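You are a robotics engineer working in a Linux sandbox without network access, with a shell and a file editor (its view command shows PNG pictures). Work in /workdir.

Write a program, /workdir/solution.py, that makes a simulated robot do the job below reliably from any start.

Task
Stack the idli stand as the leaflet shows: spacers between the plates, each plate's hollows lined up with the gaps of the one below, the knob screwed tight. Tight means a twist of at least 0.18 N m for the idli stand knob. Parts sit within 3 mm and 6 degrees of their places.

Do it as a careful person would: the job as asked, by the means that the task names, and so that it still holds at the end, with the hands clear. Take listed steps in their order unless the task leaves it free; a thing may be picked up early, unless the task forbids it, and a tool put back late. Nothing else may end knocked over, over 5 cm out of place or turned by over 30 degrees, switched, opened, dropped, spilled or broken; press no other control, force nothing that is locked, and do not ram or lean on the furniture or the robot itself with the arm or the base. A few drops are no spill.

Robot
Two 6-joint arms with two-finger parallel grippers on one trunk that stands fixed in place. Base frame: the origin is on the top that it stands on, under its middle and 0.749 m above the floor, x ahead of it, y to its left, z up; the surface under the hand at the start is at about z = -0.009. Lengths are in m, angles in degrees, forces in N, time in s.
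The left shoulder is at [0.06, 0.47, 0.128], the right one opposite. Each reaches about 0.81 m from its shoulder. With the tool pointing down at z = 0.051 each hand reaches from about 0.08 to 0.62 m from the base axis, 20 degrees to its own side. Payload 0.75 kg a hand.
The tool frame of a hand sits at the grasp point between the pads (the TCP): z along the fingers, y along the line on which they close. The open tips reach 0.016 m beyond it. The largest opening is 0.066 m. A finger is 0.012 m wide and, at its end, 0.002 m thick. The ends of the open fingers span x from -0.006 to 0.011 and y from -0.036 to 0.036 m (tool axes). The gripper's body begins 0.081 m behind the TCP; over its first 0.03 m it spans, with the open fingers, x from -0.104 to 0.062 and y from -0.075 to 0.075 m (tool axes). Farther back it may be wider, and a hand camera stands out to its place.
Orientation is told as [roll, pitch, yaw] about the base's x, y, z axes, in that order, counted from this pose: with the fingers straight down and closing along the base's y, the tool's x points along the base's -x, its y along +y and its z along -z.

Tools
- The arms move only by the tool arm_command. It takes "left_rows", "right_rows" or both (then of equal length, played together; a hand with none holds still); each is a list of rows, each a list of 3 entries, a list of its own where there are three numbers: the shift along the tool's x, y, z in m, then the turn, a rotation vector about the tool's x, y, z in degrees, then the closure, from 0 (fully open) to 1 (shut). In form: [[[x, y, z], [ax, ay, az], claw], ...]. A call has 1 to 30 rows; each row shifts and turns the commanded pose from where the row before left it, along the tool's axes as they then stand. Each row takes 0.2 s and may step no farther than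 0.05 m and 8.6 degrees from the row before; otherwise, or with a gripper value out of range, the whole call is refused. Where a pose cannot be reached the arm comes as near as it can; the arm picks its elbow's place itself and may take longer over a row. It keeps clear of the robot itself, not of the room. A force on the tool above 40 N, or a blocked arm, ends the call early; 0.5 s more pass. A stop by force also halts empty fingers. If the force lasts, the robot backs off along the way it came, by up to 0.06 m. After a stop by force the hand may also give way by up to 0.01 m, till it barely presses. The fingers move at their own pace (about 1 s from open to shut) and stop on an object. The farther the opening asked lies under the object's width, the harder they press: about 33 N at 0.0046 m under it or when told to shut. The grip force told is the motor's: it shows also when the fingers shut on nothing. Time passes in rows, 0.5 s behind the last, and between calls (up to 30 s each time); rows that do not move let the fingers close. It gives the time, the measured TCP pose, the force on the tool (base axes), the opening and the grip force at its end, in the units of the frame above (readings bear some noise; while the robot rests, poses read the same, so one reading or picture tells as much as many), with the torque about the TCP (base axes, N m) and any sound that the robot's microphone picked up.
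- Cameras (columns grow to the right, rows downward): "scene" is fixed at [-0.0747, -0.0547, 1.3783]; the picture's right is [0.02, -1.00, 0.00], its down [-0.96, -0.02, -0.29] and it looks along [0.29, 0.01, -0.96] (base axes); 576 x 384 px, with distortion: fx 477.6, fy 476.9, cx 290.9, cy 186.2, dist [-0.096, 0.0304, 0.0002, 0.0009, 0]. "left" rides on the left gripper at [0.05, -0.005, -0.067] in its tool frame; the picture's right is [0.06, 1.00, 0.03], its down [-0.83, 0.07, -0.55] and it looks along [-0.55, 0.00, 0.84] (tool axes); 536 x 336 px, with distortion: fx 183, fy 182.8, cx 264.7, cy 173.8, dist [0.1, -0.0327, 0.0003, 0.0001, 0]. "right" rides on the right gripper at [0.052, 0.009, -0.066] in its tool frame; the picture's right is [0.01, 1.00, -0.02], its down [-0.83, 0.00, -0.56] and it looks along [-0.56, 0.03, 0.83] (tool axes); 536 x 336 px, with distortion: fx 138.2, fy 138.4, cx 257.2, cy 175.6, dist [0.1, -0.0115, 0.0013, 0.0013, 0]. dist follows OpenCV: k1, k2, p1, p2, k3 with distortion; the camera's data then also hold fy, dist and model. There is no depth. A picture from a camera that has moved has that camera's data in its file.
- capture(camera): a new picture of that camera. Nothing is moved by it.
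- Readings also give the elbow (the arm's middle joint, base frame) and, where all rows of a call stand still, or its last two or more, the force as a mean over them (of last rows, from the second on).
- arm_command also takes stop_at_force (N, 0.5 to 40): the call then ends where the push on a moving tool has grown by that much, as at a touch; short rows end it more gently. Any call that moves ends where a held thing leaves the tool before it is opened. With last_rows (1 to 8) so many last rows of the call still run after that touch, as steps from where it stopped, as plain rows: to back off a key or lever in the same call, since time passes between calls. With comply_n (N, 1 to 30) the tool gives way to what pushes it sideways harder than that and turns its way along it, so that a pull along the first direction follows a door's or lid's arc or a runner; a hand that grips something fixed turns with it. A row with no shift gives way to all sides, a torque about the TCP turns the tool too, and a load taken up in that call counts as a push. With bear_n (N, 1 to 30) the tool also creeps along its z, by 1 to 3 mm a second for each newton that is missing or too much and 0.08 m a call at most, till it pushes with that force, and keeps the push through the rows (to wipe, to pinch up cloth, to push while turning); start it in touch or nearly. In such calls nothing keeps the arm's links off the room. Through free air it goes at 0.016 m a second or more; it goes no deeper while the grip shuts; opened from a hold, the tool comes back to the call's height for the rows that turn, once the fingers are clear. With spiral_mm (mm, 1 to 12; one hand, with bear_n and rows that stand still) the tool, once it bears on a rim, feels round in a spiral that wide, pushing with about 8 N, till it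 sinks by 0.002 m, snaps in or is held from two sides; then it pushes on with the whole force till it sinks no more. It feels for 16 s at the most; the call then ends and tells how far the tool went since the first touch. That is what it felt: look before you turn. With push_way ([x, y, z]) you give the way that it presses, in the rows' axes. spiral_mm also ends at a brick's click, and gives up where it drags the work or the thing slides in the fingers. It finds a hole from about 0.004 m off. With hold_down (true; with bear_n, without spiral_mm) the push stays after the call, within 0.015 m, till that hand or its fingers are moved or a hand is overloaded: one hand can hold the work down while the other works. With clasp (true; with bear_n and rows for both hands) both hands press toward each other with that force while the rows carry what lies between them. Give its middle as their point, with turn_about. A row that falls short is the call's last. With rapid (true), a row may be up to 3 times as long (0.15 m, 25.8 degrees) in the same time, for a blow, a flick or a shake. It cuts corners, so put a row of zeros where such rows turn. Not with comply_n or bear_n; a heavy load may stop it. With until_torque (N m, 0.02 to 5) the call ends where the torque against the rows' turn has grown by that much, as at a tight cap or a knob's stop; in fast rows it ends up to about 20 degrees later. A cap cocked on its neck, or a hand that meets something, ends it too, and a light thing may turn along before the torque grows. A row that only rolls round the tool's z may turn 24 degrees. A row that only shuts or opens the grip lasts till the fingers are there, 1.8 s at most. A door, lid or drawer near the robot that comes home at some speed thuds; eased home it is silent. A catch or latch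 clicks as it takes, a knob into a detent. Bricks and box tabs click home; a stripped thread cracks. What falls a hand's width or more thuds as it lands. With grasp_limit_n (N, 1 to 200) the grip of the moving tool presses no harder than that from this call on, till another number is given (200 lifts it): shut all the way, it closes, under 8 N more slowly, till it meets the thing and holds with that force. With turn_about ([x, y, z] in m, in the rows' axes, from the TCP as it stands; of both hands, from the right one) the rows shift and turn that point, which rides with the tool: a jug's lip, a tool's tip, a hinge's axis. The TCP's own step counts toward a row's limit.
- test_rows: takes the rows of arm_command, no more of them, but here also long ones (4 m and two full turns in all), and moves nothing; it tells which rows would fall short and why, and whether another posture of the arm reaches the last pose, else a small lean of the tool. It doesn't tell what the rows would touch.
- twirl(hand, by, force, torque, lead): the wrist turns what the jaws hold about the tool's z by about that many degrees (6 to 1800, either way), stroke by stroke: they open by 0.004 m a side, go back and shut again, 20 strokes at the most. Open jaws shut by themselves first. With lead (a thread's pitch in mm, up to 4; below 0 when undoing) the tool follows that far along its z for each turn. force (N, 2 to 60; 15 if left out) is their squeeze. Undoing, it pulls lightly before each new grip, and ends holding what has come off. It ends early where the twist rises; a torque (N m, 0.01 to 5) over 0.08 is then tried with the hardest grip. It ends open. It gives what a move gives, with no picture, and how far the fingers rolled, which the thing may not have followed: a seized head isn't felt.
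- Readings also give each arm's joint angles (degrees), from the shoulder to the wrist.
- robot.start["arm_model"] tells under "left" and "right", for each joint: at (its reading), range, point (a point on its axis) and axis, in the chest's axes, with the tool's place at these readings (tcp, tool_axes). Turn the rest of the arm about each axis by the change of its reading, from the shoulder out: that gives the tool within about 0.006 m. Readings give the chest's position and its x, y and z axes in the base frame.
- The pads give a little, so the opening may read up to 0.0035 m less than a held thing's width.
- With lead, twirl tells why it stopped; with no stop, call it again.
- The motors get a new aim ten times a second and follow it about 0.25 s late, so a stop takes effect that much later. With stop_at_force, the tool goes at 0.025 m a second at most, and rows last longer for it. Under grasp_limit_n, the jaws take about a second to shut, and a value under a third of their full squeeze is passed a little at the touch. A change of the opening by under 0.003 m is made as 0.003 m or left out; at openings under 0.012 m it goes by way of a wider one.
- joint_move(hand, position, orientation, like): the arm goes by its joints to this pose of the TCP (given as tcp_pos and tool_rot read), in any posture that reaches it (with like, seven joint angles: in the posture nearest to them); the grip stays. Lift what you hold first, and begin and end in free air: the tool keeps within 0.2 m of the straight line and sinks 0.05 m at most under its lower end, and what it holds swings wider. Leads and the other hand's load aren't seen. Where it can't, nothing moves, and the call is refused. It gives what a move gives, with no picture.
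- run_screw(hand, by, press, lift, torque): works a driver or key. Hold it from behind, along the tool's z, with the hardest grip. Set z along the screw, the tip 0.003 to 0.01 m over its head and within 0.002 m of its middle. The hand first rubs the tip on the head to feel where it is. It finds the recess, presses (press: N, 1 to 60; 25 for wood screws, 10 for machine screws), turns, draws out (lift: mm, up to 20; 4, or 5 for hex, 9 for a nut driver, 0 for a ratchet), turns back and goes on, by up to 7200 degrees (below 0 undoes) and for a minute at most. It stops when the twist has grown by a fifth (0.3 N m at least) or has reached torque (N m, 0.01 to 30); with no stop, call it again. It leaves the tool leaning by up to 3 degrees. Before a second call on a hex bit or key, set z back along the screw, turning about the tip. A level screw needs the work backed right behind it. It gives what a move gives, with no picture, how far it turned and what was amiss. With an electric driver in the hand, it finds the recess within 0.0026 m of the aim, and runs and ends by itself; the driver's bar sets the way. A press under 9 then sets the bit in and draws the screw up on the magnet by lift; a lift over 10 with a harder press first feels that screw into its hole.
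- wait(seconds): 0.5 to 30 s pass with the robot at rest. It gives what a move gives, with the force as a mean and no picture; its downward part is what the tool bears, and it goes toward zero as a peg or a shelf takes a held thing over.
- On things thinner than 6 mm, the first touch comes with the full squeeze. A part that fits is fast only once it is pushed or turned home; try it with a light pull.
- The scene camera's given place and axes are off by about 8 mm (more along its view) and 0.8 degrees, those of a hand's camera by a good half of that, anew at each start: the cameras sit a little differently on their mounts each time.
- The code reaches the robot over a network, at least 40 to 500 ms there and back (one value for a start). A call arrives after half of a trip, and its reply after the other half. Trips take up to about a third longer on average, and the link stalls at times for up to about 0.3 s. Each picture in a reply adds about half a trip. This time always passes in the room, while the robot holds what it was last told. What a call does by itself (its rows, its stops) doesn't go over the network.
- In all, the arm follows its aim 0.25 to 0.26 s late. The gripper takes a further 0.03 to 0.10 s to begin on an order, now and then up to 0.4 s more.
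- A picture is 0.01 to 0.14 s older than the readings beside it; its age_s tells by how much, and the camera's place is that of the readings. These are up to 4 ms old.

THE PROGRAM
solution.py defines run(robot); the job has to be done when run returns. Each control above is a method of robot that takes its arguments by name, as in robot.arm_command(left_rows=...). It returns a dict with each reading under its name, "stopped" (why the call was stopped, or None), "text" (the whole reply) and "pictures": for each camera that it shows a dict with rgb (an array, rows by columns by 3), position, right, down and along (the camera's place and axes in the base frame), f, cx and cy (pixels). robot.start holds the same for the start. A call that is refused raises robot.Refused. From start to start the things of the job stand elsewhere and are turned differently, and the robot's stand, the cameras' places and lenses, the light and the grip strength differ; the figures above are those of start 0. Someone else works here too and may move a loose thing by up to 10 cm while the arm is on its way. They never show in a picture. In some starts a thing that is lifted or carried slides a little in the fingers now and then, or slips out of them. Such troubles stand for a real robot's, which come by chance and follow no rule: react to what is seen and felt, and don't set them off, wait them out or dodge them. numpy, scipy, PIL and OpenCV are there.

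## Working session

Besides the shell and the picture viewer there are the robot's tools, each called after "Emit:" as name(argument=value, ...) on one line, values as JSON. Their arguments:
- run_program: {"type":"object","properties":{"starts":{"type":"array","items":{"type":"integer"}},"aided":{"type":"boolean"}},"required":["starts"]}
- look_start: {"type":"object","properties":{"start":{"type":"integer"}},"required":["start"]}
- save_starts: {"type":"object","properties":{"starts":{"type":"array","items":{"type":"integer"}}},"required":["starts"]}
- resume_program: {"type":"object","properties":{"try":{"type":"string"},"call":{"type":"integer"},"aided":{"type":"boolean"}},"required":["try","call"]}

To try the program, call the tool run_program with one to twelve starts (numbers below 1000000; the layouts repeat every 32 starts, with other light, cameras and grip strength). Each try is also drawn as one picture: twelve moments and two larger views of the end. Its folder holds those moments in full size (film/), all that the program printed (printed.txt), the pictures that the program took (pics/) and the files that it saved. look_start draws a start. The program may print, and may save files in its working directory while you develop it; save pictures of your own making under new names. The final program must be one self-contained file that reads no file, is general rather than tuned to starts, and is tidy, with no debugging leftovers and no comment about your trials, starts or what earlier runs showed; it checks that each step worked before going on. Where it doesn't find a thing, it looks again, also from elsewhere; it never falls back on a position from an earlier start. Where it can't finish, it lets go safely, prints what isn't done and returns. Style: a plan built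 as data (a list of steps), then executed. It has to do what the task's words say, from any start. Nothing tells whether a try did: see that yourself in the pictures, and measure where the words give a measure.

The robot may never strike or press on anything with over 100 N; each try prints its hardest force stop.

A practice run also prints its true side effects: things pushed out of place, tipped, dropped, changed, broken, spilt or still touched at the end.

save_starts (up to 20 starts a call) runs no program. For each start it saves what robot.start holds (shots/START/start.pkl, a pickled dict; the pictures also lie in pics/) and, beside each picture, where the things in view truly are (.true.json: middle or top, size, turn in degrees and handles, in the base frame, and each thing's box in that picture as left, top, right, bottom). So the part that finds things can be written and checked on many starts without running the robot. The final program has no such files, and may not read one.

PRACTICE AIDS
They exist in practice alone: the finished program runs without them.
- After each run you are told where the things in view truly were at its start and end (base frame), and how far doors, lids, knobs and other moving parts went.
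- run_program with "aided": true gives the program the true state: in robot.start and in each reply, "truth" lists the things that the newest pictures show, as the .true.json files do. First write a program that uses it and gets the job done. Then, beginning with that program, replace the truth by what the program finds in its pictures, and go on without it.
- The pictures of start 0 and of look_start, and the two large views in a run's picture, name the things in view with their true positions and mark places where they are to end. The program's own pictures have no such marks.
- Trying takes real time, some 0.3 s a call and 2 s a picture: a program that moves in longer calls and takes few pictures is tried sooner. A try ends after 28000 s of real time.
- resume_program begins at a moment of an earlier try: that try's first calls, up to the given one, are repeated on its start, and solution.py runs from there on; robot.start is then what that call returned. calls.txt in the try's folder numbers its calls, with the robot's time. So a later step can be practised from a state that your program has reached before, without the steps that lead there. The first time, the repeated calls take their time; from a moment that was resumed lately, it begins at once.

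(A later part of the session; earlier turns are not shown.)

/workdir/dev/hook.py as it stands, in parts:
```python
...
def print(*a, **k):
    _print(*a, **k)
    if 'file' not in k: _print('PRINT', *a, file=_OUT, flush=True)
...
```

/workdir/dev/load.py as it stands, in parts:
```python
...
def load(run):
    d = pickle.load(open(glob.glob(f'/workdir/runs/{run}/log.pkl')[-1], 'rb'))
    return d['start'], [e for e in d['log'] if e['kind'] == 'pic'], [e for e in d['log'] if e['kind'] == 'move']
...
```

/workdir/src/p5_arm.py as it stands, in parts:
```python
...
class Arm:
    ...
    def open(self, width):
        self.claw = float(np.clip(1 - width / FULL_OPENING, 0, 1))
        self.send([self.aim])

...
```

```bash
cd /workdir && cat src/p3_plate.py src/p4_parts.py
```

```text
# ---------------------------------------------------------------- plates

# A plate's frame sits in the middle of its sheet; its x and y run through the gaps.
STEAM_HOLES = np.vstack([np.array([[59.8, 0, 0], [69, 7.9, 0], [69, -7.9, 0]]) @ rot_z(k * np.pi / 2).T for k in range(4)]) / 1000
LIP = ring(72, PLATE_R, RIM_H - SHEET_H)


@dataclass
class PlateSighting:
    """What one picture shows of one plate."""
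    view: View
    holes: np.ndarray
    hole_uv: np.ndarray
    rim: Edges
    pose: Pose = None
    covariance: np.ndarray = None

    def misses(self, seen, scale):
        """Pixel errors of the holes and of the rim for a plate posed `seen` in the camera's axes."""
        holes = self.view.pixels(seen(STEAM_HOLES[self.holes] * scale)) - self.hole_uv
        return holes, self.rim.misses(self.view.pixels(seen(LIP * scale)))

    def residuals(self, seen, scale, width=0.5):
        holes, rim = self.misses(seen, scale)
        return np.r_[soften(holes.ravel(), width) / 0.25, soften(rim, width) / 0.8]


def dark_spots(view, pose, half, step=0.001):
    """Places on the xy plane of `pose` that look like steam holes."""
    points, uv, seen = view.flatten(pose, half, step)
    light = np.log(sample(view.grey, uv) + 15)
    fine = blur(light, 0.001 / step)
    depth = around(fine, 0.0052 / step).min(0) - fine
    bowl = blur(light, 0.003 / step) - blur(light, 0.0015 / step)
    seen = ndimage.minimum_filter(seen, int(0.006 / step), mode='constant')
    cells = peaks(bowl, 0.01, 5)
    cells = cells[(seen & (depth > 0.09))[tuple(cells.T)]][:150]
    spots = []
    for i, j in cells:
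        offset = [(a - c) / (2 * (a - 2 * b + c) - 1e-9) for a, b, c in (bowl[i - 1:i + 2, j], bowl[i, j - 1:j + 2])]
        spots.append(points[i, j] + pose.R[:, :2] @ offset * step)
    return np.array(spots).reshape(-1, 3)


def plate_guesses(spots, pose, scale, tolerance=0.005):
    """Plate poses on the xy plane of `pose` that explain many of the spots, best first."""
    flat = pose.inverse()(spots) @ [1, 1j, 0]
    pattern = STEAM_HOLES @ [scale, 1j * scale, 0]
    apart = np.abs(flat[:, None] - flat)
    guesses = []
    for a, b in np.argwhere(np.abs(apart - abs(pattern[1] - pattern[2])) < 0.004):
        turn = (flat[a] - flat[b]) / apart[a, b] / 1j
        middle = (flat[a] + flat[b]) / 2
        if np.abs(flat - (middle + turn * (pattern[0] - pattern[1].real))).min() > 0.004:
            continue
        turns = turn * np.exp(1j * DEG * np.arange(-14, 15, 2))
        centres = middle - turns * pattern[1].real
        misses = np.abs((centres[:, None] + turns[:, None] * pattern)[..., None] - flat).min(2)
        votes = (1 / (1 + (misses / tolerance) ** 4)).sum(1)
        best = votes.argmax()
        guesses.append((votes[best], centres[best], turns[best]))
    kept = []
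    for votes, centre, turn in sorted(guesses, key=lambda guess: -guess[0]):
        if votes > 3.8 and all(abs(centre - other) > 0.03 for other, _ in kept):
            kept.append((centre, turn))
    return [pose @ upright([centre.real, centre.imag], 0, np.angle(turn)) for centre, turn in kept]


def fit_plate(view, guess, scale, slack=1.0):
    """Fit a plate near `guess`; None if the picture does not bear it out."""
    x = np.zeros(6)
    spread = [0.02, 0.02, 0.004 * slack, 0.02 * slack, 0.02 * slack, 0.2]
    to_camera = view.pose.inverse()
    per_metre = view.focal[0] / np.linalg.norm(guess.p - view.pose.p)
    for tolerance in (0.007, 0.004, 0.0025):
        pose = guess.nudged(x)
        spots = dark_spots(view, pose, 0.085)
        if len(spots) < 3:
            return None
        apart = np.linalg.norm(pose(STEAM_HOLES * scale)[:, None] - spots, axis=2)
        holes = np.flatnonzero(apart.min(1) < tolerance)
        edge = pose(LIP * scale)
        rim = loop_edges(view.steel, view.project(edge), max(2.0, tolerance * per_metre), 8).only(view.shows(edge))
        sighting = PlateSighting(view, holes, view.project(spots[apart.argmin(1)[holes]]), rim)
        width = max(0.5, tolerance * per_metre / 8)
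        x, sighting.covariance = solve(lambda x: sighting.residuals(to_camera @ guess.nudged(x), scale, width), x, spread)
    sighting.pose = guess.nudged(x)
    hole_misses, rim_misses = sighting.misses(to_camera @ sighting.pose, scale)
    good_holes, good_rim = (np.linalg.norm(hole_misses, axis=1) < 1.5).sum(), (np.abs(rim_misses) < 1.2).sum()
    return sighting if good_holes >= 4 and good_rim >= 12 and good_holes + good_rim / 6 >= 8 else None


def find_plates(view, plane, half, scale, slack=1.0):
    """All plates that lie about on the xy plane of `plane`, within `half` of its origin."""
    found = []
    for guess in plate_guesses(dark_spots(view, plane, half), plane, scale)[:6]:
        if all(gap(guess.p, other.pose.p) > 0.08 for other in found):
            sighting = fit_plate(view, guess, scale, slack)
            if sighting:
                found.append(sighting)
    return found


class Model:
    """Where one arm's tool and camera truly are, learnt from the plates it has seen.

    Its numbers: joint offsets (0:6), give of the joints under the hand's weight (6:12),
    tilt of the stand (12:14), the camera's mount (14:20), the board's height and the parts' scale.
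    """
    SPREAD = np.array([1e-5, 0.02, 0.02, 0.04, 0.04, 0.04] + [1e-5, 0.02, 0.02, 0.05, 0.05, 1e-5] + [0.012] * 2
                      + [0.05] * 6 + [0.01, 0.03])
    MEAN = np.array([0.0] * 9 + [-0.03, -0.03] + [0.0] * 9 + [0.008, 1.0])

    def __init__(self, chain, told_mount):
        self.chain, self.told_mount = chain, told_mount
        self.x = self.MEAN.copy()
        self.set_mount(np.zeros(6), np.eye(6) * 0.006 ** 2)
        self.tracks = []
        self.to_work = upright((0, 0), 0.0)

    scale = property(lambda self: self.x[21])

    def set_mount(self, mount, covariance):
        self.x[14:20] = self.finger_mount = mount
        self.finger_weight = np.linalg.inv(np.linalg.cholesky(covariance + np.diag([0.0003] * 3 + [0.001] * 3) ** 2))

    def stand(self, x):
        R = rot([x[12], x[13], 0.0])
        return self.to_work @ Pose(self.chain.shoulder - R @ self.chain.shoulder - x[20] * UP, R)

    def mount(self, x=None):
        return self.told_mount.nudged((self.x if x is None else x)[14:20])

    def tool(self, q, x=None):
        x = self.x if x is None else x
        return self.stand(x) @ self.chain.forward(q + x[:6] + x[6:12] * self.chain.levers(q))

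    def joints(self, pose):
        q = self.chain.inverse(self.stand(self.x).inverse() @ pose) - self.x[:6]
        return q - self.x[6:12] * self.chain.levers(q)

    def learn(self, view, tolerance):
        """Take in the plates that the view shows on the board, and fit the model anew."""
        view.place()
        slack = 4 if sum(len(track['seen']) for track in self.tracks) < 3 else 2
        sightings = find_plates(view, upright(view.tool.p, SHEET_H * self.scale), 0.25, self.scale, slack)
        if not sightings:
            return
        for sighting in sightings:
            pose = sighting.pose
            for track in self.tracks:
                x, y, yaw = track['place']
                if gap(pose.p, (x, y)) < tolerance and abs(wrap(pose.yaw - yaw, np.pi / 2)) < 8 * DEG:
                    track['seen'].append((sighting, np.round((pose.yaw - yaw) / (np.pi / 2)) * np.pi / 2))
                    break
            else:
                self.tracks.append(dict(place=np.r_[pose.p[:2], pose.yaw], seen=[(sighting, 0.0)]))
        n = len(self.x)
        places = np.concatenate([track['place'] for track in self.tracks])

        def residuals(z):
            mount, to_camera = self.mount(z), {}
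            out = [self.finger_weight @ (z[14:20] - self.finger_mount)]
            for track, place in zip(self.tracks, z[n:].reshape(-1, 3)):
                for sighting, quarter in track['seen']:
                    if sighting.view not in to_camera:
                        to_camera[sighting.view] = (self.tool(sighting.view.q, z) @ mount).inverse()
                    plate = upright(place, SHEET_H * z[21], place[2] + quarter)
                    out.append(sighting.residuals(to_camera[sighting.view] @ plate, z[21], 1.0))
            return np.concatenate(out)

        z, _ = solve(residuals, np.r_[self.x, places], np.r_[self.SPREAD, np.full(len(places), 0.3)], np.r_[self.MEAN, places])
        self.x = z[:n]
        self.rms = np.sqrt(np.mean(residuals(z) ** 2))
        for track, place in zip(self.tracks, z[n:].reshape(-1, 3)):
            track['place'] = place


# ---------------------------------------------------------------- parts from close by

@dataclass(eq=False)
class Outline:
    """A closed line on a part, and the picture channel in which it shows as an edge."""
    points: callable
    channel: callable
    noise: float
    either_way: bool = False
    gripped: bool = False


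def bore_outline(seen, scale):
    """What shows of a bore's dark inside behind its chamfered mouth."""
    eye, deep = seen.inverse().p, ring(24, BORE_R, -MOUTH_DEPTH) * scale
    flat = deep + (eye - deep) * deep[0, 2] / (deep[0, 2] - eye[2])
    return seen(flat * np.minimum(1, MOUTH_R * scale / np.linalg.norm(flat, axis=1, keepdims=True)))


def knob_outline(seen, scale):
    """The head's upper edge on the far side; on the near side its lower edge, or the boss's if that shows."""
    eye, points = seen.inverse().p, ring(48, KNOB_R, -0.001)
    toward = unit(eye * [1, 1, 0])
    near = points @ toward
    points[near > 0.003, 2] = -KNOB_HEAD_H
    boss = np.sqrt(np.maximum(BOSS_R ** 2 - KNOB_R ** 2 + near ** 2, 0))
    shows = (near > 0) & (boss > 0) & ((near - boss) * eye[2] < (KNOB_H - KNOB_HEAD_H) * (eye @ toward - KNOB_R))
    points[shows] += (boss - near)[shows, None] * toward + (KNOB_HEAD_H - KNOB_H) * UP
    return seen(points * scale)


def fixed(points):
    return lambda seen, scale: seen(points * scale)


BORE = Outline(bore_outline, lambda view: -60 * np.log(view.bright + 30), 0.7, gripped=True)
HUB = Outline(fixed(ring(36, HUB_R)), lambda view: view.steel, 0.5, gripped=True)
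RING = Outline(fixed(ring(36, SPACER_R)), lambda view: view.steel, 0.5, gripped=True)
HEAD = Outline(knob_outline, lambda view: -view.bright - 40 * view.tint, 1.5)
RIM = Outline(fixed(ring(72, PLATE_R, RIM_H - PLATE_H)), lambda view: view.steel, 1.5)
HOLLOWS = [Outline(fixed(ring(36, HOLLOW_R) + middle), lambda view: view.grey, 1.5, either_way=True)
           for middle in ring(8, HOLLOW_OUT, HOLLOW_H - PLATE_H)[1::2]]


def fit_outlines(view, outlines, guess, spread, start=None):
    """The pose near `guess` in which the outlines lie on edges, and the share of each that does."""
    to_camera, scale = view.pose.inverse(), view.model.scale
    images = [outline.channel(view) for outline in outlines]
    x = np.zeros(6) if start is None else np.r_[start.p - guess.p, rotvec(start.R @ guess.R.T)]

    def drawn(x):
        return [outline.points(to_camera @ guess.nudged(x), scale) for outline in outlines]

    def misses(x):
        return [edges.misses(view.pixels(points)) / outline.noise for outline, edges, points in zip(outlines, found, drawn(x))]

    for reach in (4, 2.5, 1.5, 1.5):
        found = [loop_edges(image, view.pixels(points), max(1.6, reach * outline.noise), 4, outline.either_way)
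                 .only(view.shows(view.pose(points)) | outline.gripped) for outline, image, points in zip(outlines, images, drawn(x))]
        x, _ = solve(lambda x: soften(np.concatenate(misses(x)), reach / 2), x, spread)
    shown = [(view.shows(view.pose(points)) | outline.gripped).sum() for outline, points in zip(outlines, drawn(x))]
    return guess.nudged(x), np.array([(np.abs(m) < 1).sum() for m in misses(x)]) / np.maximum(shown, 12)


def find_patch(view, channel, radius, guess, half):
    """`guess` shifted onto the round patch within `half` of it that stands out most in `channel`."""
    step = radius / 8
    points, uv, _ = view.flatten(guess, half + radius + 0.005, step)
    light = sample(channel(view), uv)
    score = blur(light, 3) - np.sort(around(blur(light, 1), (radius + 0.004) / step, 12), 0)[4:10].mean(0)
    score[np.linalg.norm(points - guess.p, axis=2) > half] = -np.inf
    return Pose(points[np.unravel_index(score.argmax(), score.shape)], guess.R)


def plate_turn(view, top):
    """The turn of `top` about its axis that brings the hollows' outlines onto the picture's edges."""
    relief = blur(np.hypot(*np.gradient(blur(view.grey, 0.7))), 1.2)
    relief = relief / (relief + 4) - blur(relief / (relief + 4), 6)
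    to_camera = view.pose.inverse()

    def match(turn):
        points = np.vstack([outline.points(to_camera @ top @ turn, view.model.scale) for outline in HOLLOWS])
        return (sample(relief, view.pixels(points)) * view.shows(view.pose(points))).sum()

    return max((upright((0, 0), 0, angle * DEG) for angle in range(-45, 45)), key=match)


def fit_part(view, outlines, guess, spread, start=None):
    """The pose of the middle of a part's top; None if the picture does not bear it out."""
    pose, shares = fit_outlines(view, outlines, guess, spread, start)
    if RIM in outlines:
        turn = plate_turn(view, pose)
        pose, shares = fit_outlines(view, outlines + HOLLOWS, guess @ turn, spread, pose @ turn)
    return pose if shares.mean() > 0.4 else None


@dataclass(eq=False)
class Kind:
    """A kind of part: its size, how it is gripped and how it is recognised."""
    name: str
    count: int
    radius: float
    height: float
    neck: float  # radius where the fingers take it
    depth: float  # how far under its top the pads' middle lies
    patch: float  # radius of the first outline
    outlines: list

    def hold(self, lean=LEAN):
        """The pose of its top in the tool's axes, when it is gripped by a hand that leans so."""
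        R = tool_pose((0, 0), 0, 0, lean).R.T
        return Pose(np.array([PAD_X * lean / LEAN, 0, TIP - 0.005]) + self.depth * R[:, 2], R)

    def grasp(self, top, heading, lean=LEAN):
        return upright(top, top[2], heading) @ self.hold(lean).inverse()

    @property
    def opening(self):
        return 2 * self.neck + 0.016

    def locate(self, view, guess, half, spread):
        start = find_patch(view, self.outlines[0].channel, self.patch, guess, half)
        return fit_part(view, self.outlines, guess, spread, start)


PLATE = Kind('plate', 4, PLATE_R, PLATE_H, HUB_R, 0.0018, BORE_R, [BORE, HUB, RIM])
SPACER = Kind('spacer', 3, SPACER_R, SPACER_H, SPACER_R, 0.0035, BORE_R, [BORE, RING])
KNOB = Kind('knob', 1, KNOB_R, KNOB_H, KNOB_R, 0.007, KNOB_R, [HEAD])


@dataclass(eq=False)
class Part:
    kind: Kind
    top: Pose


def find_rod(views, near, heights, half, step=0.0002):
    """Where both sides of an upright rod show as edges in all views, and how clearly they do."""
    scale = views[0].model.scale
    radii = np.where(heights > (ROD_H - THREAD_H) * scale, THREAD_R, ROD_R) * scale
    places = np.mgrid[-half:half:step, -half:half:step].reshape(2, -1).T + near
    offsets = np.arange(-2 * half, 2 * half, step)
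    scores = []
    for view in views:
        rays, ahead = places - view.pose.p[:2], near - view.pose.p[:2]
        across = unit(np.array([-ahead[1], ahead[0], 0]))
        both = 1
        for side in (-1, 1):
            points = np.r_[near, 0] + (offsets[:, None] + side * radii)[..., None] * across + heights[:, None] * UP
            uv = view.project(points)
            per_cell = np.linalg.norm(uv[-1] - uv[0], axis=1).mean() / len(uv)
            colour = np.log(np.stack([sample(channel, uv) for channel in view.rgb.transpose(2, 0, 1)], -1) + 30)
            slope = np.linalg.norm(ndimage.gaussian_filter(colour, (0.6 / per_cell, 2.5, 0), (1, 0, 0)), axis=2) / per_cell
            both = both * slope / (slope + 0.08) * view.shows(points)
        scores.append(np.interp(rays @ across[:2] * (ahead @ ahead) / (rays @ ahead), offsets, np.sqrt(both).mean(1)))
    best = np.sum(scores, 0).argmax()
    return places[best], np.min(scores, 0)[best]


# ---------------------------------------------------------------- the board from above

CELL = 0.002


def flat_views(views, channel, height, margin):
    """Each view's channel laid on one level grid, with how much each of its cells counts."""
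    eyes = np.array([view.pose.p[:2] for view in views])
    plane = upright((eyes.min(0) + eyes.max(0)) / 2, height)
    half = np.ptp(eyes, axis=0) / 2 + 1.2 * max(view.pose.p[2] for view in views)
    for view in views:
        points, uv, seen = view.flatten(plane, half, CELL)
        seen = ndimage.distance_transform_edt(seen) * CELL > margin
        nearness = (0.3 / np.linalg.norm(points - view.pose.p, axis=2)) ** 4
        yield points, blur(sample(channel(view), uv), 0.6), seen * nearness


def find_discs(views, channel, radius, height):
    """Scores and places of level discs that stand out in `channel`, best first."""
    total = weights = 0
    for points, light, weight in flat_views(views, channel, height, radius):
        contrast = sum(around(light, (radius - band) / CELL, 12) - around(light, (radius + band + 0.001) / CELL, 12)
                       for band in (0.002, 0.003 + radius / 10)) / 2
        total = total + weight * np.sort(np.clip(contrast, 0, 1), 0)[1:7].mean(0)
        weights = weights + weight
    score = blur(total / (weights + 0.1), 0.8)
    return [(score[i, j], points[i, j]) for i, j in peaks(score, 0.2, int(2 * radius / CELL))]


def find_board(views):
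    """The blue board's turn, and how far ahead its near and far edges lie."""
    grids, blues, weights = map(np.array, zip(*flat_views(views, lambda view: view.blue, 0.0, 0.006)))
    slopes = (np.array(np.gradient(blues, axis=(1, 2))) * weights).sum(1) / (weights.sum(0) + 0.3)
    strong = np.linalg.norm(slopes, axis=0) > 0.02
    places, slopes = grids[0][strong], slopes[:, strong]

    def profile(yaw):
        ahead = rot_z(yaw)[:, 0]
        return ndimage.gaussian_filter1d(np.histogram(places @ ahead, 2000, (-1, 1), weights=ahead[:2] @ slopes)[0], 1.5)

    yaw = max(np.arange(-45, 45, 0.2) * DEG, key=lambda yaw: np.ptp(profile(yaw)))
    return yaw, np.array([profile(yaw).argmax(), profile(yaw).argmin()]) / 1000 - 1


def find_parts(views):
    """Loose parts that the views show, each with a score that is higher the surer it is."""
    scale, found = views[0].model.scale, []
    for view in views:
        for seen in find_plates(view, upright(view.tool.p, SHEET_H * scale), 0.25, scale):
            top = upright(seen.pose.p, PLATE_H * scale, seen.pose.yaw)
            found.append((2 - np.sqrt(np.trace(seen.covariance)), Part(PLATE, top)))
    for kind, channel in ((SPACER, lambda view: np.log(view.steel + 15) / 2 - 0.7 * view.tint),
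                          (KNOB, lambda view: -0.6 * np.log(view.bright + 15) - 0.85 * view.tint)):
        for score, place in find_discs(views, channel, kind.radius * scale, min(kind.height, 0.018) * scale):
            found.append((score, Part(kind, upright(place, kind.height * scale))))
    return [(score, part) for score, part in found if score > 0.33]
```

```bash
cd /workdir && cat dev/hook.py dev/trace.py dev/load.py dev/pics.py
```

```text
# ---- development hook
import pickle as _pickle, time as _time, traceback as _tb, sys as _sys
np.set_printoptions(precision=4, suppress=True, linewidth=220)
_LOG = []; _T = [0]; _OUT = open('trace.txt', 'w')
def _p(*a): print(*a, file=_OUT, flush=True)
_print = print
def print(*a, **k):
    _print(*a, **k)
    if 'file' not in k: _print('PRINT', *a, file=_OUT, flush=True)
_run = run
_note = Arm.note
def _by(n=4):
    f, o = _sys._getframe(2), []
    while f and len(o) < n:
        if not f.f_code.co_name.startswith('_'): o.append(f.f_code.co_name)
        f = f.f_back
    return '/'.join(o[::-1])
def _hlook(self):
    r = self.robot.capture(camera=self.side)
    _LOG.append(dict(kind='pic', side=self.side, pic=r['pictures'][self.side], truth=r.get('truth'), opening=self.opening, x=self.model.x.copy(), w=(self.model.to_work.p, self.model.to_work.R), t=_T[0], by=_by()))
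    _p('   [pic %d %s call %d]' % (sum(e['kind'] == 'pic' for e in _LOG) - 1, _by(1), len(_LOG) - 2))
    return View(r['pictures'][self.side], self.model, self.opening)
def _hnote(self, r):
    _note(self, r); _T[0] = r['t']
    _LOG.append(dict(kind='move', side=self.side, r={k: v for k, v in r.items() if k != 'pictures'}, aim=(self.aim.p, self.aim.R), x=self.model.x.copy(), by=_by(5)))
    _p('      m', self.side[0], _by(4)[:-5], r['t'], (self.pose.p * 1000).round(1), 'lead', ((self.wish.p - self.pose.p) * 1000).round(1), 'F', r[self.side + '_wrist_force'], 'M', self.twist, 'op', self.opening, r.get('stopped') or '', r.get('text', '').split('1.0]]')[-1].strip()[:200].replace('\n', ' '))
Arm.look, Arm.note = _hlook, _hnote
def run(robot):
    try:
        _run(robot)
    except Exception:
        print(_tb.format_exc()[-600:])
    finally:
        _pickle.dump(dict(log=_LOG, start=dict(robot.start)), open('log.pkl', 'wb'))
def _f(x):
    if isinstance(x, Pose): return '<%s y%.1f t%.1f>' % ((x.p * 1000).round(1), x.yaw / DEG, x.tilt / DEG)
    if isinstance(x, Part): return x.kind.name + _f(x.top)
    if isinstance(x, Kind): return x.name
    if isinstance(x, Arm): return x.side
    if isinstance(x, (float, np.floating)): return '%.4g' % x
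    if isinstance(x, (tuple, list)): return '(' + ', '.join(map(_f, x)) + ')'
    if isinstance(x, (np.ndarray, str, int, type(None), np.bool_)): return str(x)
    return '.'
def _truth():
    T = next((e['truth'] for e in _LOG[::-1] if e['kind'] == 'pic'), None) or []
    return ' '.join('%s%s%d/%s' % (t['name'].split()[-1][:2], (np.array(t['centre']) * 1000).round().astype(int), t['yaw'], t.get('tilt')) for t in T if t['centre'][2] > 0.035 and t['name'].split()[-1] in ('plate', 'spacer', 'knob', 'foot'))
def _wrap(owner, name, before=False, after=None):
    f = owner[name] if isinstance(owner, dict) else getattr(owner, name, None)
    if f is None: return
    def _g(*a, **k):
        if before: _p('>', name, _f(a[1:]), 't', _T[0])
        try: r = f(*a, **k)
        except Trouble as e:
            if not hasattr(e, 'seen'): e.seen = 1; _p('! TROUBLE in', name, e)
            raise
        if after: _p('  <', name, after(a, r))
        return r
    if isinstance(owner, dict): owner[name] = _g
    else: setattr(owner, name, _g)
for _n in 'add pick put_down hand_over thread line_up tighten take_stock recover square feel'.split(): _wrap(Bench, _n, True)
_wrap(Bench, 'calibrate', True, lambda a, r: 'rms %.2f x %s edges %s' % (a[0].arm.model.rms, a[0].arm.model.x.round(3), a[0].edges))
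_wrap(Bench, 'list_parts', False, lambda a, r: _f(a[0].loose))
_wrap(Bench, 'sight_held', False, lambda a, r: _f(a[0].held.top.p * 1000) + ' TRUE ' + _truth())
_wrap(Bench, 'sight_top_plate', False, lambda a, r: _f(r) + ' want z %.1f' % (1000 * a[0].level(2 * a[0].stacked.count(PLATE) - 1)) + ' TRUE ' + _truth())
_wrap(globals(), 'fit_outlines', False, lambda a, r: _f(r[0]) + ' d%s %s' % (((r[0].p - a[2].p) * 1000).round(1), r[1].round(1)))
_wrap(globals(), 'find_rod', False, lambda a, r: '%s d%s %.2f' % ((r[0] * 1000).round(1), ((r[0] - a[1]) * 1000).round(1), r[1]))
import glob, pickle, sys, time, json
sys.path.insert(0, '/workdir/dev')
from mont import mont
for _f in sorted(glob.glob('/workdir/src/p*.py')): exec(compile(open(_f).read(), _f, 'exec'))
np.set_printoptions(precision=4, suppress=True, linewidth=200)
def model_of(start, h):
    return Model(Chain(start['arm_model'][h], np.array(start['chest position'])), read_pose(start, h).inverse() @ camera_pose(start['pictures'][h]))
def load(run):
    d = pickle.load(open(glob.glob(f'/workdir/runs/{run}/log.pkl')[-1], 'rb'))
    return d['start'], [e for e in d['log'] if e['kind'] == 'pic'], [e for e in d['log'] if e['kind'] == 'move']
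def view_of(st, e):
    M = model_of(st, e['side']); M.x = e['x']; M.to_work = Pose(*e['w']) if 'w' in e else M.to_work; return View(e['pic'], M, e['opening'])
def bgr(v): return v.rgb[:, :, ::-1].astype(np.uint8).copy()
def draw(v, outlines, pose, im=None, z=1, col=(0,0,255)):
    im = cv2.resize(bgr(v), None, fx=z, fy=z, interpolation=cv2.INTER_CUBIC) if im is None else im
    for o in outlines:
        for u in v.pixels(o.points(v.pose.inverse() @ pose, v.model.scale)): cv2.circle(im, tuple(np.round((u + .5) * z - .5).astype(int)), 1, col, -1)
    return im
exec(open('/workdir/dev/load.py').read())
import argparse
ap = argparse.ArgumentParser(); ap.add_argument('run'); ap.add_argument('k', type=int, nargs='+'); ap.add_argument('-c', type=int, default=3); ap.add_argument('-s', type=float, default=1); ap.add_argument('-g', type=float, default=1); ap.add_argument('--crop', type=lambda s: [int(x) for x in s.split(',')]); ap.add_argument('-t', default=None)
a = ap.parse_args(); st, P, Mv = load(a.run); ims = []
for k in a.k:
    im = P[k]['pic']['rgb'][:, :, ::-1].copy(); o = a.crop or (0, 0)
    cv2.putText(im, str(k), (o[0] + 3, o[1] + 12), 0, 0.45, (0, 255, 255), 1); ims.append(im)
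    if a.t: print(k, P[k]['t'], [(t['name'], t['centre'], t['yaw'], t.get('tilt')) for t in P[k]['truth'] or [] if a.t in t['name']])
mont(ims, a.c, a.s, gamma=a.g, crop=a.crop)
```

```bash
cd /workdir && grep -v "^      m" runs/016_start50/trace.txt | cut -c1-260 | sed -n 28,140p
```

```text
   [pic 23 calibrate call 51]
   [pic 24 calibrate call 53]
   [pic 25 calibrate call 55]
  < list_parts (plate<[100.  163.9  23.8] y-80.7 t0.0>, plate<[ -6.4 320.7  23.9] y113.7 t0.0>, plate<[ 118.5 -153.4   23.9] y-57.3 t0.0>, plate<[ -21.5 -304.    23.9] y91.8 t0.0>, spacer<[-61.5 162.2  12.9] y0.0 t0.0>, spacer<[-65.5  94.2  12.9] y0.0 t0.0>, s
  < calibrate rms 0.41 x [ 0.    -0.005  0.002  0.04  -0.001  0.027  0.    -0.    -0.024  0.024  0.001  0.     0.001  0.005 -0.005 -0.005  0.001  0.004 -0.008 -0.008  0.004  0.982] edges [-0.0961  0.1889]
> add (plate) t 94.0
   [pic 26 sight_rod call 57]
   [pic 27 sight_rod call 59]
   [pic 28 sight_rod call 61]
  < find_rod [8.2 4. ] d[8.2 4. ] 0.52
> pick (plate<[ 118.5 -153.4   23.9] y-57.3 t0.0>, 1.045) t 106.6
   [pic 29 pick call 64]
  < fit_outlines <[ 117.3 -153.1   23.8] y-57.3 t0.2> d[-1.2  0.3 -0. ] [1.  0.8 0.8]
  < fit_outlines <[ 117.3 -153.1   23.8] y-57.2 t0.3> d[-1.2  0.3 -0. ] [1.  0.7 0.8 0.8 0.9 0.8 1. ]
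   [pic 30 pick call 67]
  < fit_outlines <[ 117.5 -153.1   23.9] y-57.1 t0.0> d[ 0.2 -0.   0. ] [1.  0.6 0.7]
  < fit_outlines <[ 117.5 -153.3   24. ] y-57.3 t0.1> d[ 0.2 -0.2  0.1] [1.  0.6 0.7 1.  0.7 0.7 1. ]
> thread (0.475, 1.571) t 120.5
   [pic 31 sight_held call 73]
  < fit_outlines <[ 10.4   1.9 225.7] y-90.3 t0.5> d[-0.1  0.1  0.5] [1.  0.6 0.5]
  < fit_outlines <[ 10.    1.7 226.1] y-90.1 t1.0> d[-0.5 -0.1  0.9] [1.  0.6 0.5 1.  0.6 0.9 0.9]
  < sight_held [2.4342 0.1098 8.638 ] TRUE pl[ 276 -188  216]-88/1 fo[ 274 -186   90]-88/0
> line_up () t 158.2
   [pic 32 sight_top_plate call 110]
  < fit_outlines <[ 9.3  4.4 52.8] y0.0 t0.0> d[1.1 0.4 0.4] [1.]
  < fit_outlines <[ 9.2  4.3 52.3] y0.6 t0.0> d[1.  0.3 0. ] [1.  0.8 0.9 1.  0.8]
  < sight_top_plate <[ 9.2  4.3 52.3] y0.6 t0.0> want z 52.3 TRUE pl[ 274 -186   43]-88/0 fo[ 275 -186   90]-88/0
PRINT yaw error 0.6
> add (spacer) t 160.4
   [pic 33 sight_top_plate call 112]
  < fit_outlines <[ 8.9  3.9 52.3] y0.0 t0.0> d[-0.4 -0.5 -0. ] [1.]
  < fit_outlines <[ 9.   3.8 52.1] y0.5 t0.1> d[-0.3 -0.5 -0.2] [1.  0.8 0.8 1.  0.8]
  < sight_top_plate <[ 9.   3.8 52.1] y0.5 t0.1> want z 52.3 TRUE pl[ 274 -186   43]-88/0 fo[ 275 -186   90]-88/0
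   [pic 34 sight_rod call 114]
   [pic 35 sight_rod call 116]
   [pic 36 sight_rod call 118]
  < find_rod [9.  3.8] d[0. 0.] 0.60
> pick (spacer<[-61.5 162.2  12.9] y0.0 t0.0>, 0.671) t 167.1
   [pic 37 pick call 122]
  < fit_outlines <[-54.2 168.2  14.8] y-0.0 t0.1> d[7.3 6.  1.8] [1.  0.9]
   [pic 38 pick call 125]
  < fit_outlines <[-53.9 168.3  14.2] y-0.1 t0.1> d[ 0.3  0.1 -0.6] [1.  0.9]
> thread (0.5408, None) t 183.8
   [pic 39 sight_held call 135]
  < fit_outlines <[  9.6   5.4 212.8] y-7.1 t1.0> d[1.1 0.6 0.1] [1.  0.7]
  < sight_held [-3.2615 -0.0543  6.7362] TRUE sp[ 276 -184  208]5/1 pl[ 274 -186   43]-88/0 fo[ 275 -186   90]-88/0
> add (plate) t 221.8
   [pic 40 sight_top_plate call 173]
  < fit_outlines <[ 9.4  4.4 52.4] y0.0 t0.0> d[0.4 0.6 0.1] [1.]
  < fit_outlines <[ 9.4  4.3 52. ] y0.5 t0.1> d[ 0.5  0.5 -0.3] [1.  0.8 0.9 1.  0.8]
  < sight_top_plate <[ 9.4  4.3 52. ] y0.5 t0.1> want z 52.3 TRUE sp[ 275 -185   61]5/0 pl[ 275 -186   43]-88/0 fo[ 275 -186   90]-88/0
   [pic 41 sight_rod call 175]
   [pic 42 sight_rod call 177]
   [pic 43 sight_rod call 179]
  < find_rod [10.2  4.7] d[0.8 0.4] 0.65
> pick (plate<[100.  163.9  23.8] y-80.7 t0.0>, 0.5266) t 229.6
   [pic 44 pick call 182]
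  < fit_outlines <[108.7 171.   24.1] y-80.7 t0.1> d[8.7 7.  0.3] [1.  0.7 0.8]
  < fit_outlines <[108.6 170.9  24.2] y-80.8 t0.1> d[8.6 7.  0.4] [1.  0.7 0.8 0.8 0.9 0.9 0.9]
   [pic 45 pick call 185]
  < fit_outlines <[108.5 170.9  24.1] y-80.6 t0.2> d[-0.1  0.  -0.1] [1.  0.6 0.6]
  < fit_outlines <[108.5 170.9  24.1] y-80.8 t0.2> d[-0.2  0.  -0. ] [1.  0.6 0.6 1.  0.7 0.6 1. ]
> thread (1.159, 0.7943) t 245.9
   [pic 46 sight_held call 195]
  < fit_outlines <[ 11.    6.2 221.1] y-44.5 t0.7> d[0.2 0.3 0.7] [1.  0.8 0.5]
  < fit_outlines <[ 11.1   6.4 220.9] y-42.9 t0.6> d[0.3 0.4 0.5] [1.  0.7 0.5 0.8 0.9 0.9 1. ]
  < sight_held [ 1.3607 -0.0746  8.111 ] TRUE sp[ 275 -185   61]5/0 pl[ 275 -186   43]-88/0 pl[ 277 -183  211]-41/1 fo[ 275 -186   90]-88/0
> line_up () t 276.1
   [pic 47 sight_top_plate call 224]
  < fit_outlines <[ 9.6  5.1 89.4] y0.0 t0.0> d[-0.6  0.4  0.3] [1.]
  < fit_outlines <[ 9.6  5.1 88.9] y-41.0 t0.1> d[-0.7  0.3 -0.2] [1.  0.8 0.8 1.  0.9]
  < sight_top_plate <[ 9.6  5.1 88.9] y-41.0 t0.1> want z 89.1 TRUE sp[ 276 -184   61]5/0 pl[ 276 -185   43]-87/0 pl[ 275 -185   80]-39/0 fo[ 276 -185   90]-88/0
PRINT yaw error 3.5
> add (spacer) t 278.1
   [pic 48 sight_top_plate call 226]
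  < fit_outlines <[ 9.7  5.1 89.1] y0.0 t0.0> d[ 0.2  0.  -0. ] [1.]
  < fit_outlines <[ 9.7  5.  88.8] y-41.1 t0.1> d[ 0.1 -0.1 -0.3] [1.  0.9 0.8 1.  1. ]
  < sight_top_plate <[ 9.7  5.  88.8] y-41.1 t0.1> want z 89.1 TRUE sp[ 276 -184   61]5/0 pl[ 276 -185   43]-87/0 pl[ 275 -185   80]-39/0 fo[ 276 -185   90]-88/0
   [pic 49 sight_rod call 228]
   [pic 50 sight_rod call 230]
   [pic 51 sight_rod call 232]
  < find_rod [9.9 4.8] d[ 0.2 -0.2] 0.65
> pick (spacer<[ -85.  -113.6   13. ] y0.0 t0.0>, 1.723) t 284.4
   [pic 52 pick call 235]
  < fit_outlines <[ -85.5 -116.3   14.5] y-0.0 t0.0> d[-0.5 -2.7  1.6] [1. 1.]
   [pic 53 pick call 238]
  < fit_outlines <[ -86.  -115.6   13.9] y-0.1 t0.1> d[-0.6  0.7 -0.7] [1. 1.]
! TROUBLE in pick the fingers did not close on the spacer
PRINT ast):
  File "solution.py", line 1269, in run
    _run(robot)
    ~~~~^^^^^^^
  File "solution.py", line 1233, in run
    bench.add(kind)
    ~~~~~~~~~^^^^^^
  File "solution.py", line 1291, in _g
    try: r = f(*a, **k)
             ~^^^^^^^^^
  File "solution.py", line 1218, in add
    self.pick(part, heading)
    ~~~~~~~~~^^^^^^^^^^^^^^^
  File "solution.py", line 1291, in _g
    try: r = f(*a, **k)
             ~^^^^^^^^^
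  File "solution.py", line 1125, in pick
    raise Trouble('the fingers did not close on the %s' % kind.name)
<run_path>.Trouble: the fingers did not close on the spacer
```

```bash
cd /workdir && grep -n "" runs/016_start50/trace.txt | sed -n '/pick (spacer<\[ -85/,$p' | cut -c1-220 | head -24; echo; sed -n '/thread (1.159/,/line_up/p' runs/016_start50/trace.txt | cut -c1-200; python dev/pics.py 016_start50 52 53 -c 2
```

```text
292:> pick (spacer<[ -85.  -113.6   13. ] y0.0 t0.0>, 1.723) t 284.4
293:      m r pick/travel/go 288.8 [ -81.8 -115.6   68.7] lead [-2.8 -0.9 -3.2] F [0.8, -1.0, 3.2] M 0.03 op 0.0381  
294:      m r pick/feed/go 290.0 [ -84.3 -115.9   53.8] lead [-3.1 -1.4 -3.5] F [1.1, -0.9, 2.7] M 0.01 op 0.0381  
295:   [pic 52 pick call 235]
296:  < fit_outlines <[ -85.5 -116.3   14.5] y-0.0 t0.0> d[-0.5 -2.7  1.6] [1. 1.]
297:      m r pick/feed/go 291.4 [ -86.3 -117.9   41.9] lead [-2.  -2.7 -3.3] F [0.0, 1.3, 3.5] M 0.01 op 0.0381  
298:      m r pick/feed/go 292.6 [ -84.8 -119.    30.5] lead [-2.4 -3.  -4.8] F [0.0, 2.0, 3.7] M 0.02 op 0.0381  
299:   [pic 53 pick call 238]
300:  < fit_outlines <[ -86.  -115.6   13.9] y-0.1 t0.1> d[-0.6  0.7 -0.7] [1. 1.]
301:      m r pick/feed/go 293.8 [ -84.8 -118.9   30.4] lead [ -3.3  -2.6 -10.9] F [0.3, 1.9, 3.2] M 0.01 op 0.0381  
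302:      m r pick/feed/go 294.6 [ -84.8 -119.    30.4] lead [ -4.3  -2.  -20. ] F [-0.3, 0.6, 2.6] M 0.01 op 0.0381  
303:      m r add/pick/open 296.1 [ -84.8 -119.1   29.4] lead [ -4.2  -2.  -18.9] F [1.0, 0.4, 2.3] M -0.01 op 0.0  
304:! TROUBLE in pick the fingers did not close on the spacer
305:PRINT ast):
306:  File "solution.py", line 1269, in run
307:    _run(robot)
308:    ~~~~^^^^^^^
309:  File "solution.py", line 1233, in run
310:    bench.add(kind)
311:    ~~~~~~~~~^^^^^^
312:  File "solution.py", line 1291, in _g
313:    try: r = f(*a, **k)
314:             ~^^^^^^^^^
315:  File "solution.py", line 1218, in add

> thread (1.159, 0.7943) t 245.9
      m r thread/travel/go 249.8 [  9.6   4.  229.2] lead [-0.4 -1.5  3.6] F [3.0, 5.6, 0.8] M -0.07 op 0.0205  
   [pic 46 sight_held call 195]
  < fit_outlines <[ 11.    6.2 221.1] y-44.5 t0.7> d[0.2 0.3 0.7] [1.  0.8 0.5]
  < fit_outlines <[ 11.1   6.4 220.9] y-42.9 t0.6> d[0.3 0.4 0.5] [1.  0.7 0.5 0.8 0.9 0.9 1. ]
  < sight_held [ 1.3607 -0.0746  8.111 ] TRUE sp[ 275 -185   61]5/0 pl[ 275 -186   43]-88/0 pl[ 277 -183  211]-41/1 fo[ 275 -186   90]-88/0
      m r thread/feed/go 251.1 [ 11.5   0.3 225.9] lead [-3.   0.7  0. ] F [2.8, 0.7, 0.6] M 0.08 op 0.0205  
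      m r thread/feed/go 252.1 [  8.7   1.9 219.3] lead [-2.8  1.2 -1. ] F [1.9, -0.2, 2.1] M 0.09 op 0.0205  
      m r thread/feed/go 252.9 [  8.7   2.2 216.7] lead [-2.6  1.4 -2.3] F [1.2, -0.2, 2.1] M 0.06 op 0.0205  
      m r thread/feed/go 253.7 [  8.6   2.7 214.1] lead [-2.3  1.1 -3. ] F [0.3, -0.5, 0.7] M 0.09 op 0.0205  
      m r thread/feed/go 254.5 [  8.5   2.3 210.9] lead [-1.9  1.2 -2.7] F [1.0, 0.7, 1.6] M 0.02 op 0.0205  
      m r thread/lower/go 255.3 [  8.5   2.1 209.4] lead [-1.5  1.6 -2.8] F [1.1, 0.0, 1.6] M 0.03 op 0.0205  
      m r thread/lower/go 256.1 [  9.    2.5 206.8] lead [-1.7  1.5 -2.2] F [0.5, -1.1, 1.9] M -0.01 op 0.0205  
      m r thread/lower/go 257.1 [  8.8   3.8 206.3] lead [-1.6  0.1 -3.5] F [0.5, 0.3, 4.8] M -0.04 op 0.0205  
      m r thread/lower/go 257.9 [  7.7   2.9 203.3] lead [-0.5 -0.4 -2.8] F [0.1, -0.3, 1.5] M -0.06 op 0.0205  
      m r thread/lower/go 258.8 [  7.8   3.  201.1] lead [ 0.7 -1.  -2.6] F [-1.1, 1.1, 2.9] M -0.06 op 0.0205  
      m r thread/lower/go 259.6 [  8.9   2.3 199.3] lead [ 0.7 -1.  -2.7] F [-1.1, 1.1, 2.4] M -0.03 op 0.0205  
      m r thread/lower/go 260.4 [  8.8   2.4 197.5] lead [ 0.8 -1.  -2.9] F [-1.2, -0.3, 1.5] M -0.06 op 0.0205  
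      m r thread/lower/go 261.2 [  8.7   2.1 195.4] lead [ 1.  -0.8 -2.9] F [-0.2, 1.3, 2.3] M -0.02 op 0.0205  
      m r thread/lower/go 262.0 [  9.2   2.6 192.9] lead [ 0.7 -1.  -2.4] F [-0.3, 0.8, 1.7] M -0.05 op 0.0205  
      m r thread/lower/go 263.0 [  9.1   2.1 185.1] lead [ 0.5 -0.8 -2.7] F [-0.3, 1.7, 2.5] M -0.09 op 0.0205  
      m r thread/lower/go 264.0 [  8.9   1.9 174.3] lead [ 0.5 -0.3 -2.4] F [-0.8, 0.4, 2.6] M -0.01 op 0.0205  
      m r thread/lower/go 265.0 [  9.3   2.3 164.8] lead [ 0.1 -0.3 -3.5] F [-0.2, 0.9, 2.2] M -0.01 op 0.0205  
      m r thread/lower/go 266.1 [  9.2   2.  153.8] lead [-0.2  0.1 -3.1] F [-0.9, 1.3, 2.1] M -0.06 op 0.0205  
      m r thread/lower/go 267.1 [  9.9   2.4 143.4] lead [-1.2  0.1 -3.3] F [-0.2, 0.7, 2.2] M -0.03 op 0.0205  
      m r thread/lower/go 268.1 [  9.7   2.  132.8] lead [-2.1  0.5 -3.3] F [0.2, 1.2, 2.5] M -0.07 op 0.0205  
      m r thread/lower/go 269.2 [  8.8   2.5 121. ] lead [-2.   0.4 -2.1] F [0.0, -0.5, 1.7] M 0.03 op 0.0205  
      m r thread/lower/go 270.2 [  8.7   2.5 111.2] lead [-1.8  0.2 -2.6] F [0.0, -0.1, 2.2] M -0.04 op 0.0205  
      m r thread/lower/go 271.2 [  8.9   2.8 101.5] lead [-1.7 -0.3 -3.4] F [-0.1, 1.3, 2.3] M -0.06 op 0.0205  
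      m r thread/lower/go 272.0 [ 8.8  2.5 98. ] lead [-1.7 -0.4 -3. ] F [0.1, 0.9, 2.3] M -0.03 op 0.0205  
      m r thread/lower/go 272.8 [ 9.1  2.8 97.9] lead [-1.8 -0.9 -4.9] F [-1.2, -2.1, 6.7] M -0.01 op 0.0205  
      m r add/release/open 273.8 [10.   2.9 97.6] lead [-2.8 -0.9 -4.6] F [0.2, -1.3, 4.1] M 0.04 op 0.0374  
      m r add/release/go 276.1 [  9.4   1.7 197.3] lead [0.6 1.1 8.4] F [0.7, 0.8, -3.3] M 0.07 op 0.0374  
> line_up () t 276.1
```

View /workdir/v/m.png

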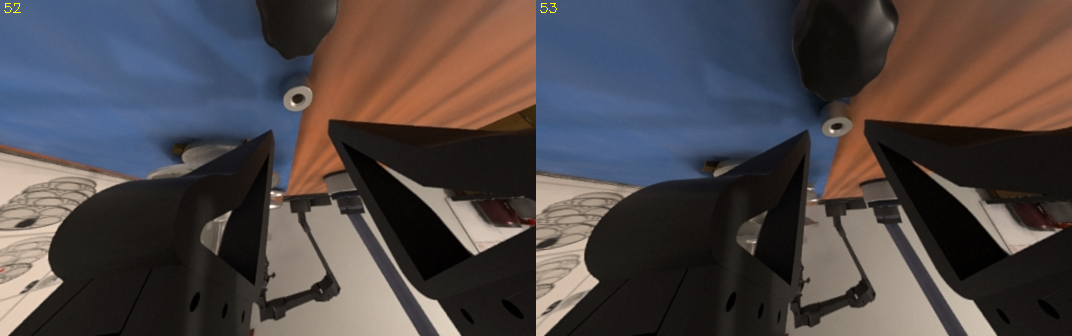

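```bash
cd /workdir && cat > /tmp/a.py <<'E'
exec(open('/workdir/dev/load.py').read())
st,P,M=load('016_start50')
for m in M[-3:-1]:
    print(m['r']['text']); print({k:v for k,v in m['r'].items() if k not in('text','truth') and not k.startswith(('left','right','chest'))}); print(m['aim'][0])
print(st['arm_model']['right']['range'])
E
python /tmp/a.py; tail -5 runs/016_start50/calls.txt | cut -c1-300
```

```text
t: 293.8
left_tcp_pos: [0.2939, 0.4711, 0.2695]
left_tool_rot: [1.1, 0.0, -0.1]
left_wrist_force: [-2.7, -1.4, -3.9]
left_ft_torque: [-0.04, -0.05, -0.05]
left_opening: 0.0653
left_gripper_force: 0.1
left_joint angles: [0.7, -23.1, 0.0, 105.1, -1.1, 98.1, 0.5]
left_elbow: [-0.003, 0.471, 0.4269]
right_tcp_pos: [0.1821, -0.3141, 0.0306]
right_tool_rot: [-1.7, -28.4, 105.3]
right_wrist_force: [0.3, 1.9, 3.2]
right_ft_torque: [-0.08, 0.08, 0.01]
right_opening: 0.0381
right_gripper_force: 0.0
right_joint angles: [24.0, -19.6, 0.0, 158.0, 42.3, 43.6, -112.8]
right_elbow: [0.0191, -0.488, 0.431]
right hand out of reach, approached as far as the arm can: row 2 (row 2: the arm would meet the robot's body; short by 0.003 m and 0.0 degrees)
right joints allow a turn about the tool's z of: [110.0, 0.0]
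chest position: [-0.0001, -0.0001, 0.1279]
chest axes: [[1.0, 0.0, 0.0], [0.0, 1.0, 0.0], [0.0, 0.0, 1.0]]
{'stopped': None, 't': 293.8}
[ 0.1787 -0.3166  0.02  ]
t: 294.6
left_tcp_pos: [0.2939, 0.4711, 0.2695]
left_tool_rot: [1.1, 0.0, -0.1]
left_wrist_force: [-3.2, -0.1, -3.2]
left_ft_torque: [-0.07, -0.05, -0.04]
left_opening: 0.0653
left_gripper_force: 0.0
left_joint angles: [0.7, -23.1, 0.0, 105.1, -1.1, 98.1, 0.5]
left_elbow: [-0.003, 0.471, 0.4269]
right_tcp_pos: [0.1821, -0.3142, 0.0306]
right_tool_rot: [-1.7, -28.4, 105.3]
right_wrist_force: [-0.3, 0.6, 2.6]
right_ft_torque: [-0.03, 0.11, 0.01]
right_opening: 0.0381
right_gripper_force: 0.0
right_joint angles: [24.0, -19.6, 0.0, 158.0, 42.3, 43.6, -112.8]
right_elbow: [0.0191, -0.488, 0.431]
right hand out of reach, approached as far as the arm can: row 1 (row 1: the arm would meet the robot's body; short by 0.004 m and 0.0 degrees)
right joints allow a turn about the tool's z of: [110.0, 0.0]
chest position: [-0.0001, -0.0001, 0.1279]
chest axes: [[1.0, 0.0, 0.0], [0.0, 1.0, 0.0], [0.0, 0.0, 1.0]]
{'stopped': None, 't': 294.6}
[ 0.1776 -0.3159  0.0112]
[[-175.0, 175.0], [-104.0, 70.0], [0.0, 0.0], [2.0, 178.0], [-175.0, 175.0], [-105.0, 126.0], [-175.0, 175.0]]
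237 292.6 s arm_command
238 292.7 s capture
239 293.8 s arm_command
240 294.6 s arm_command
241 296.1 s arm_command
```

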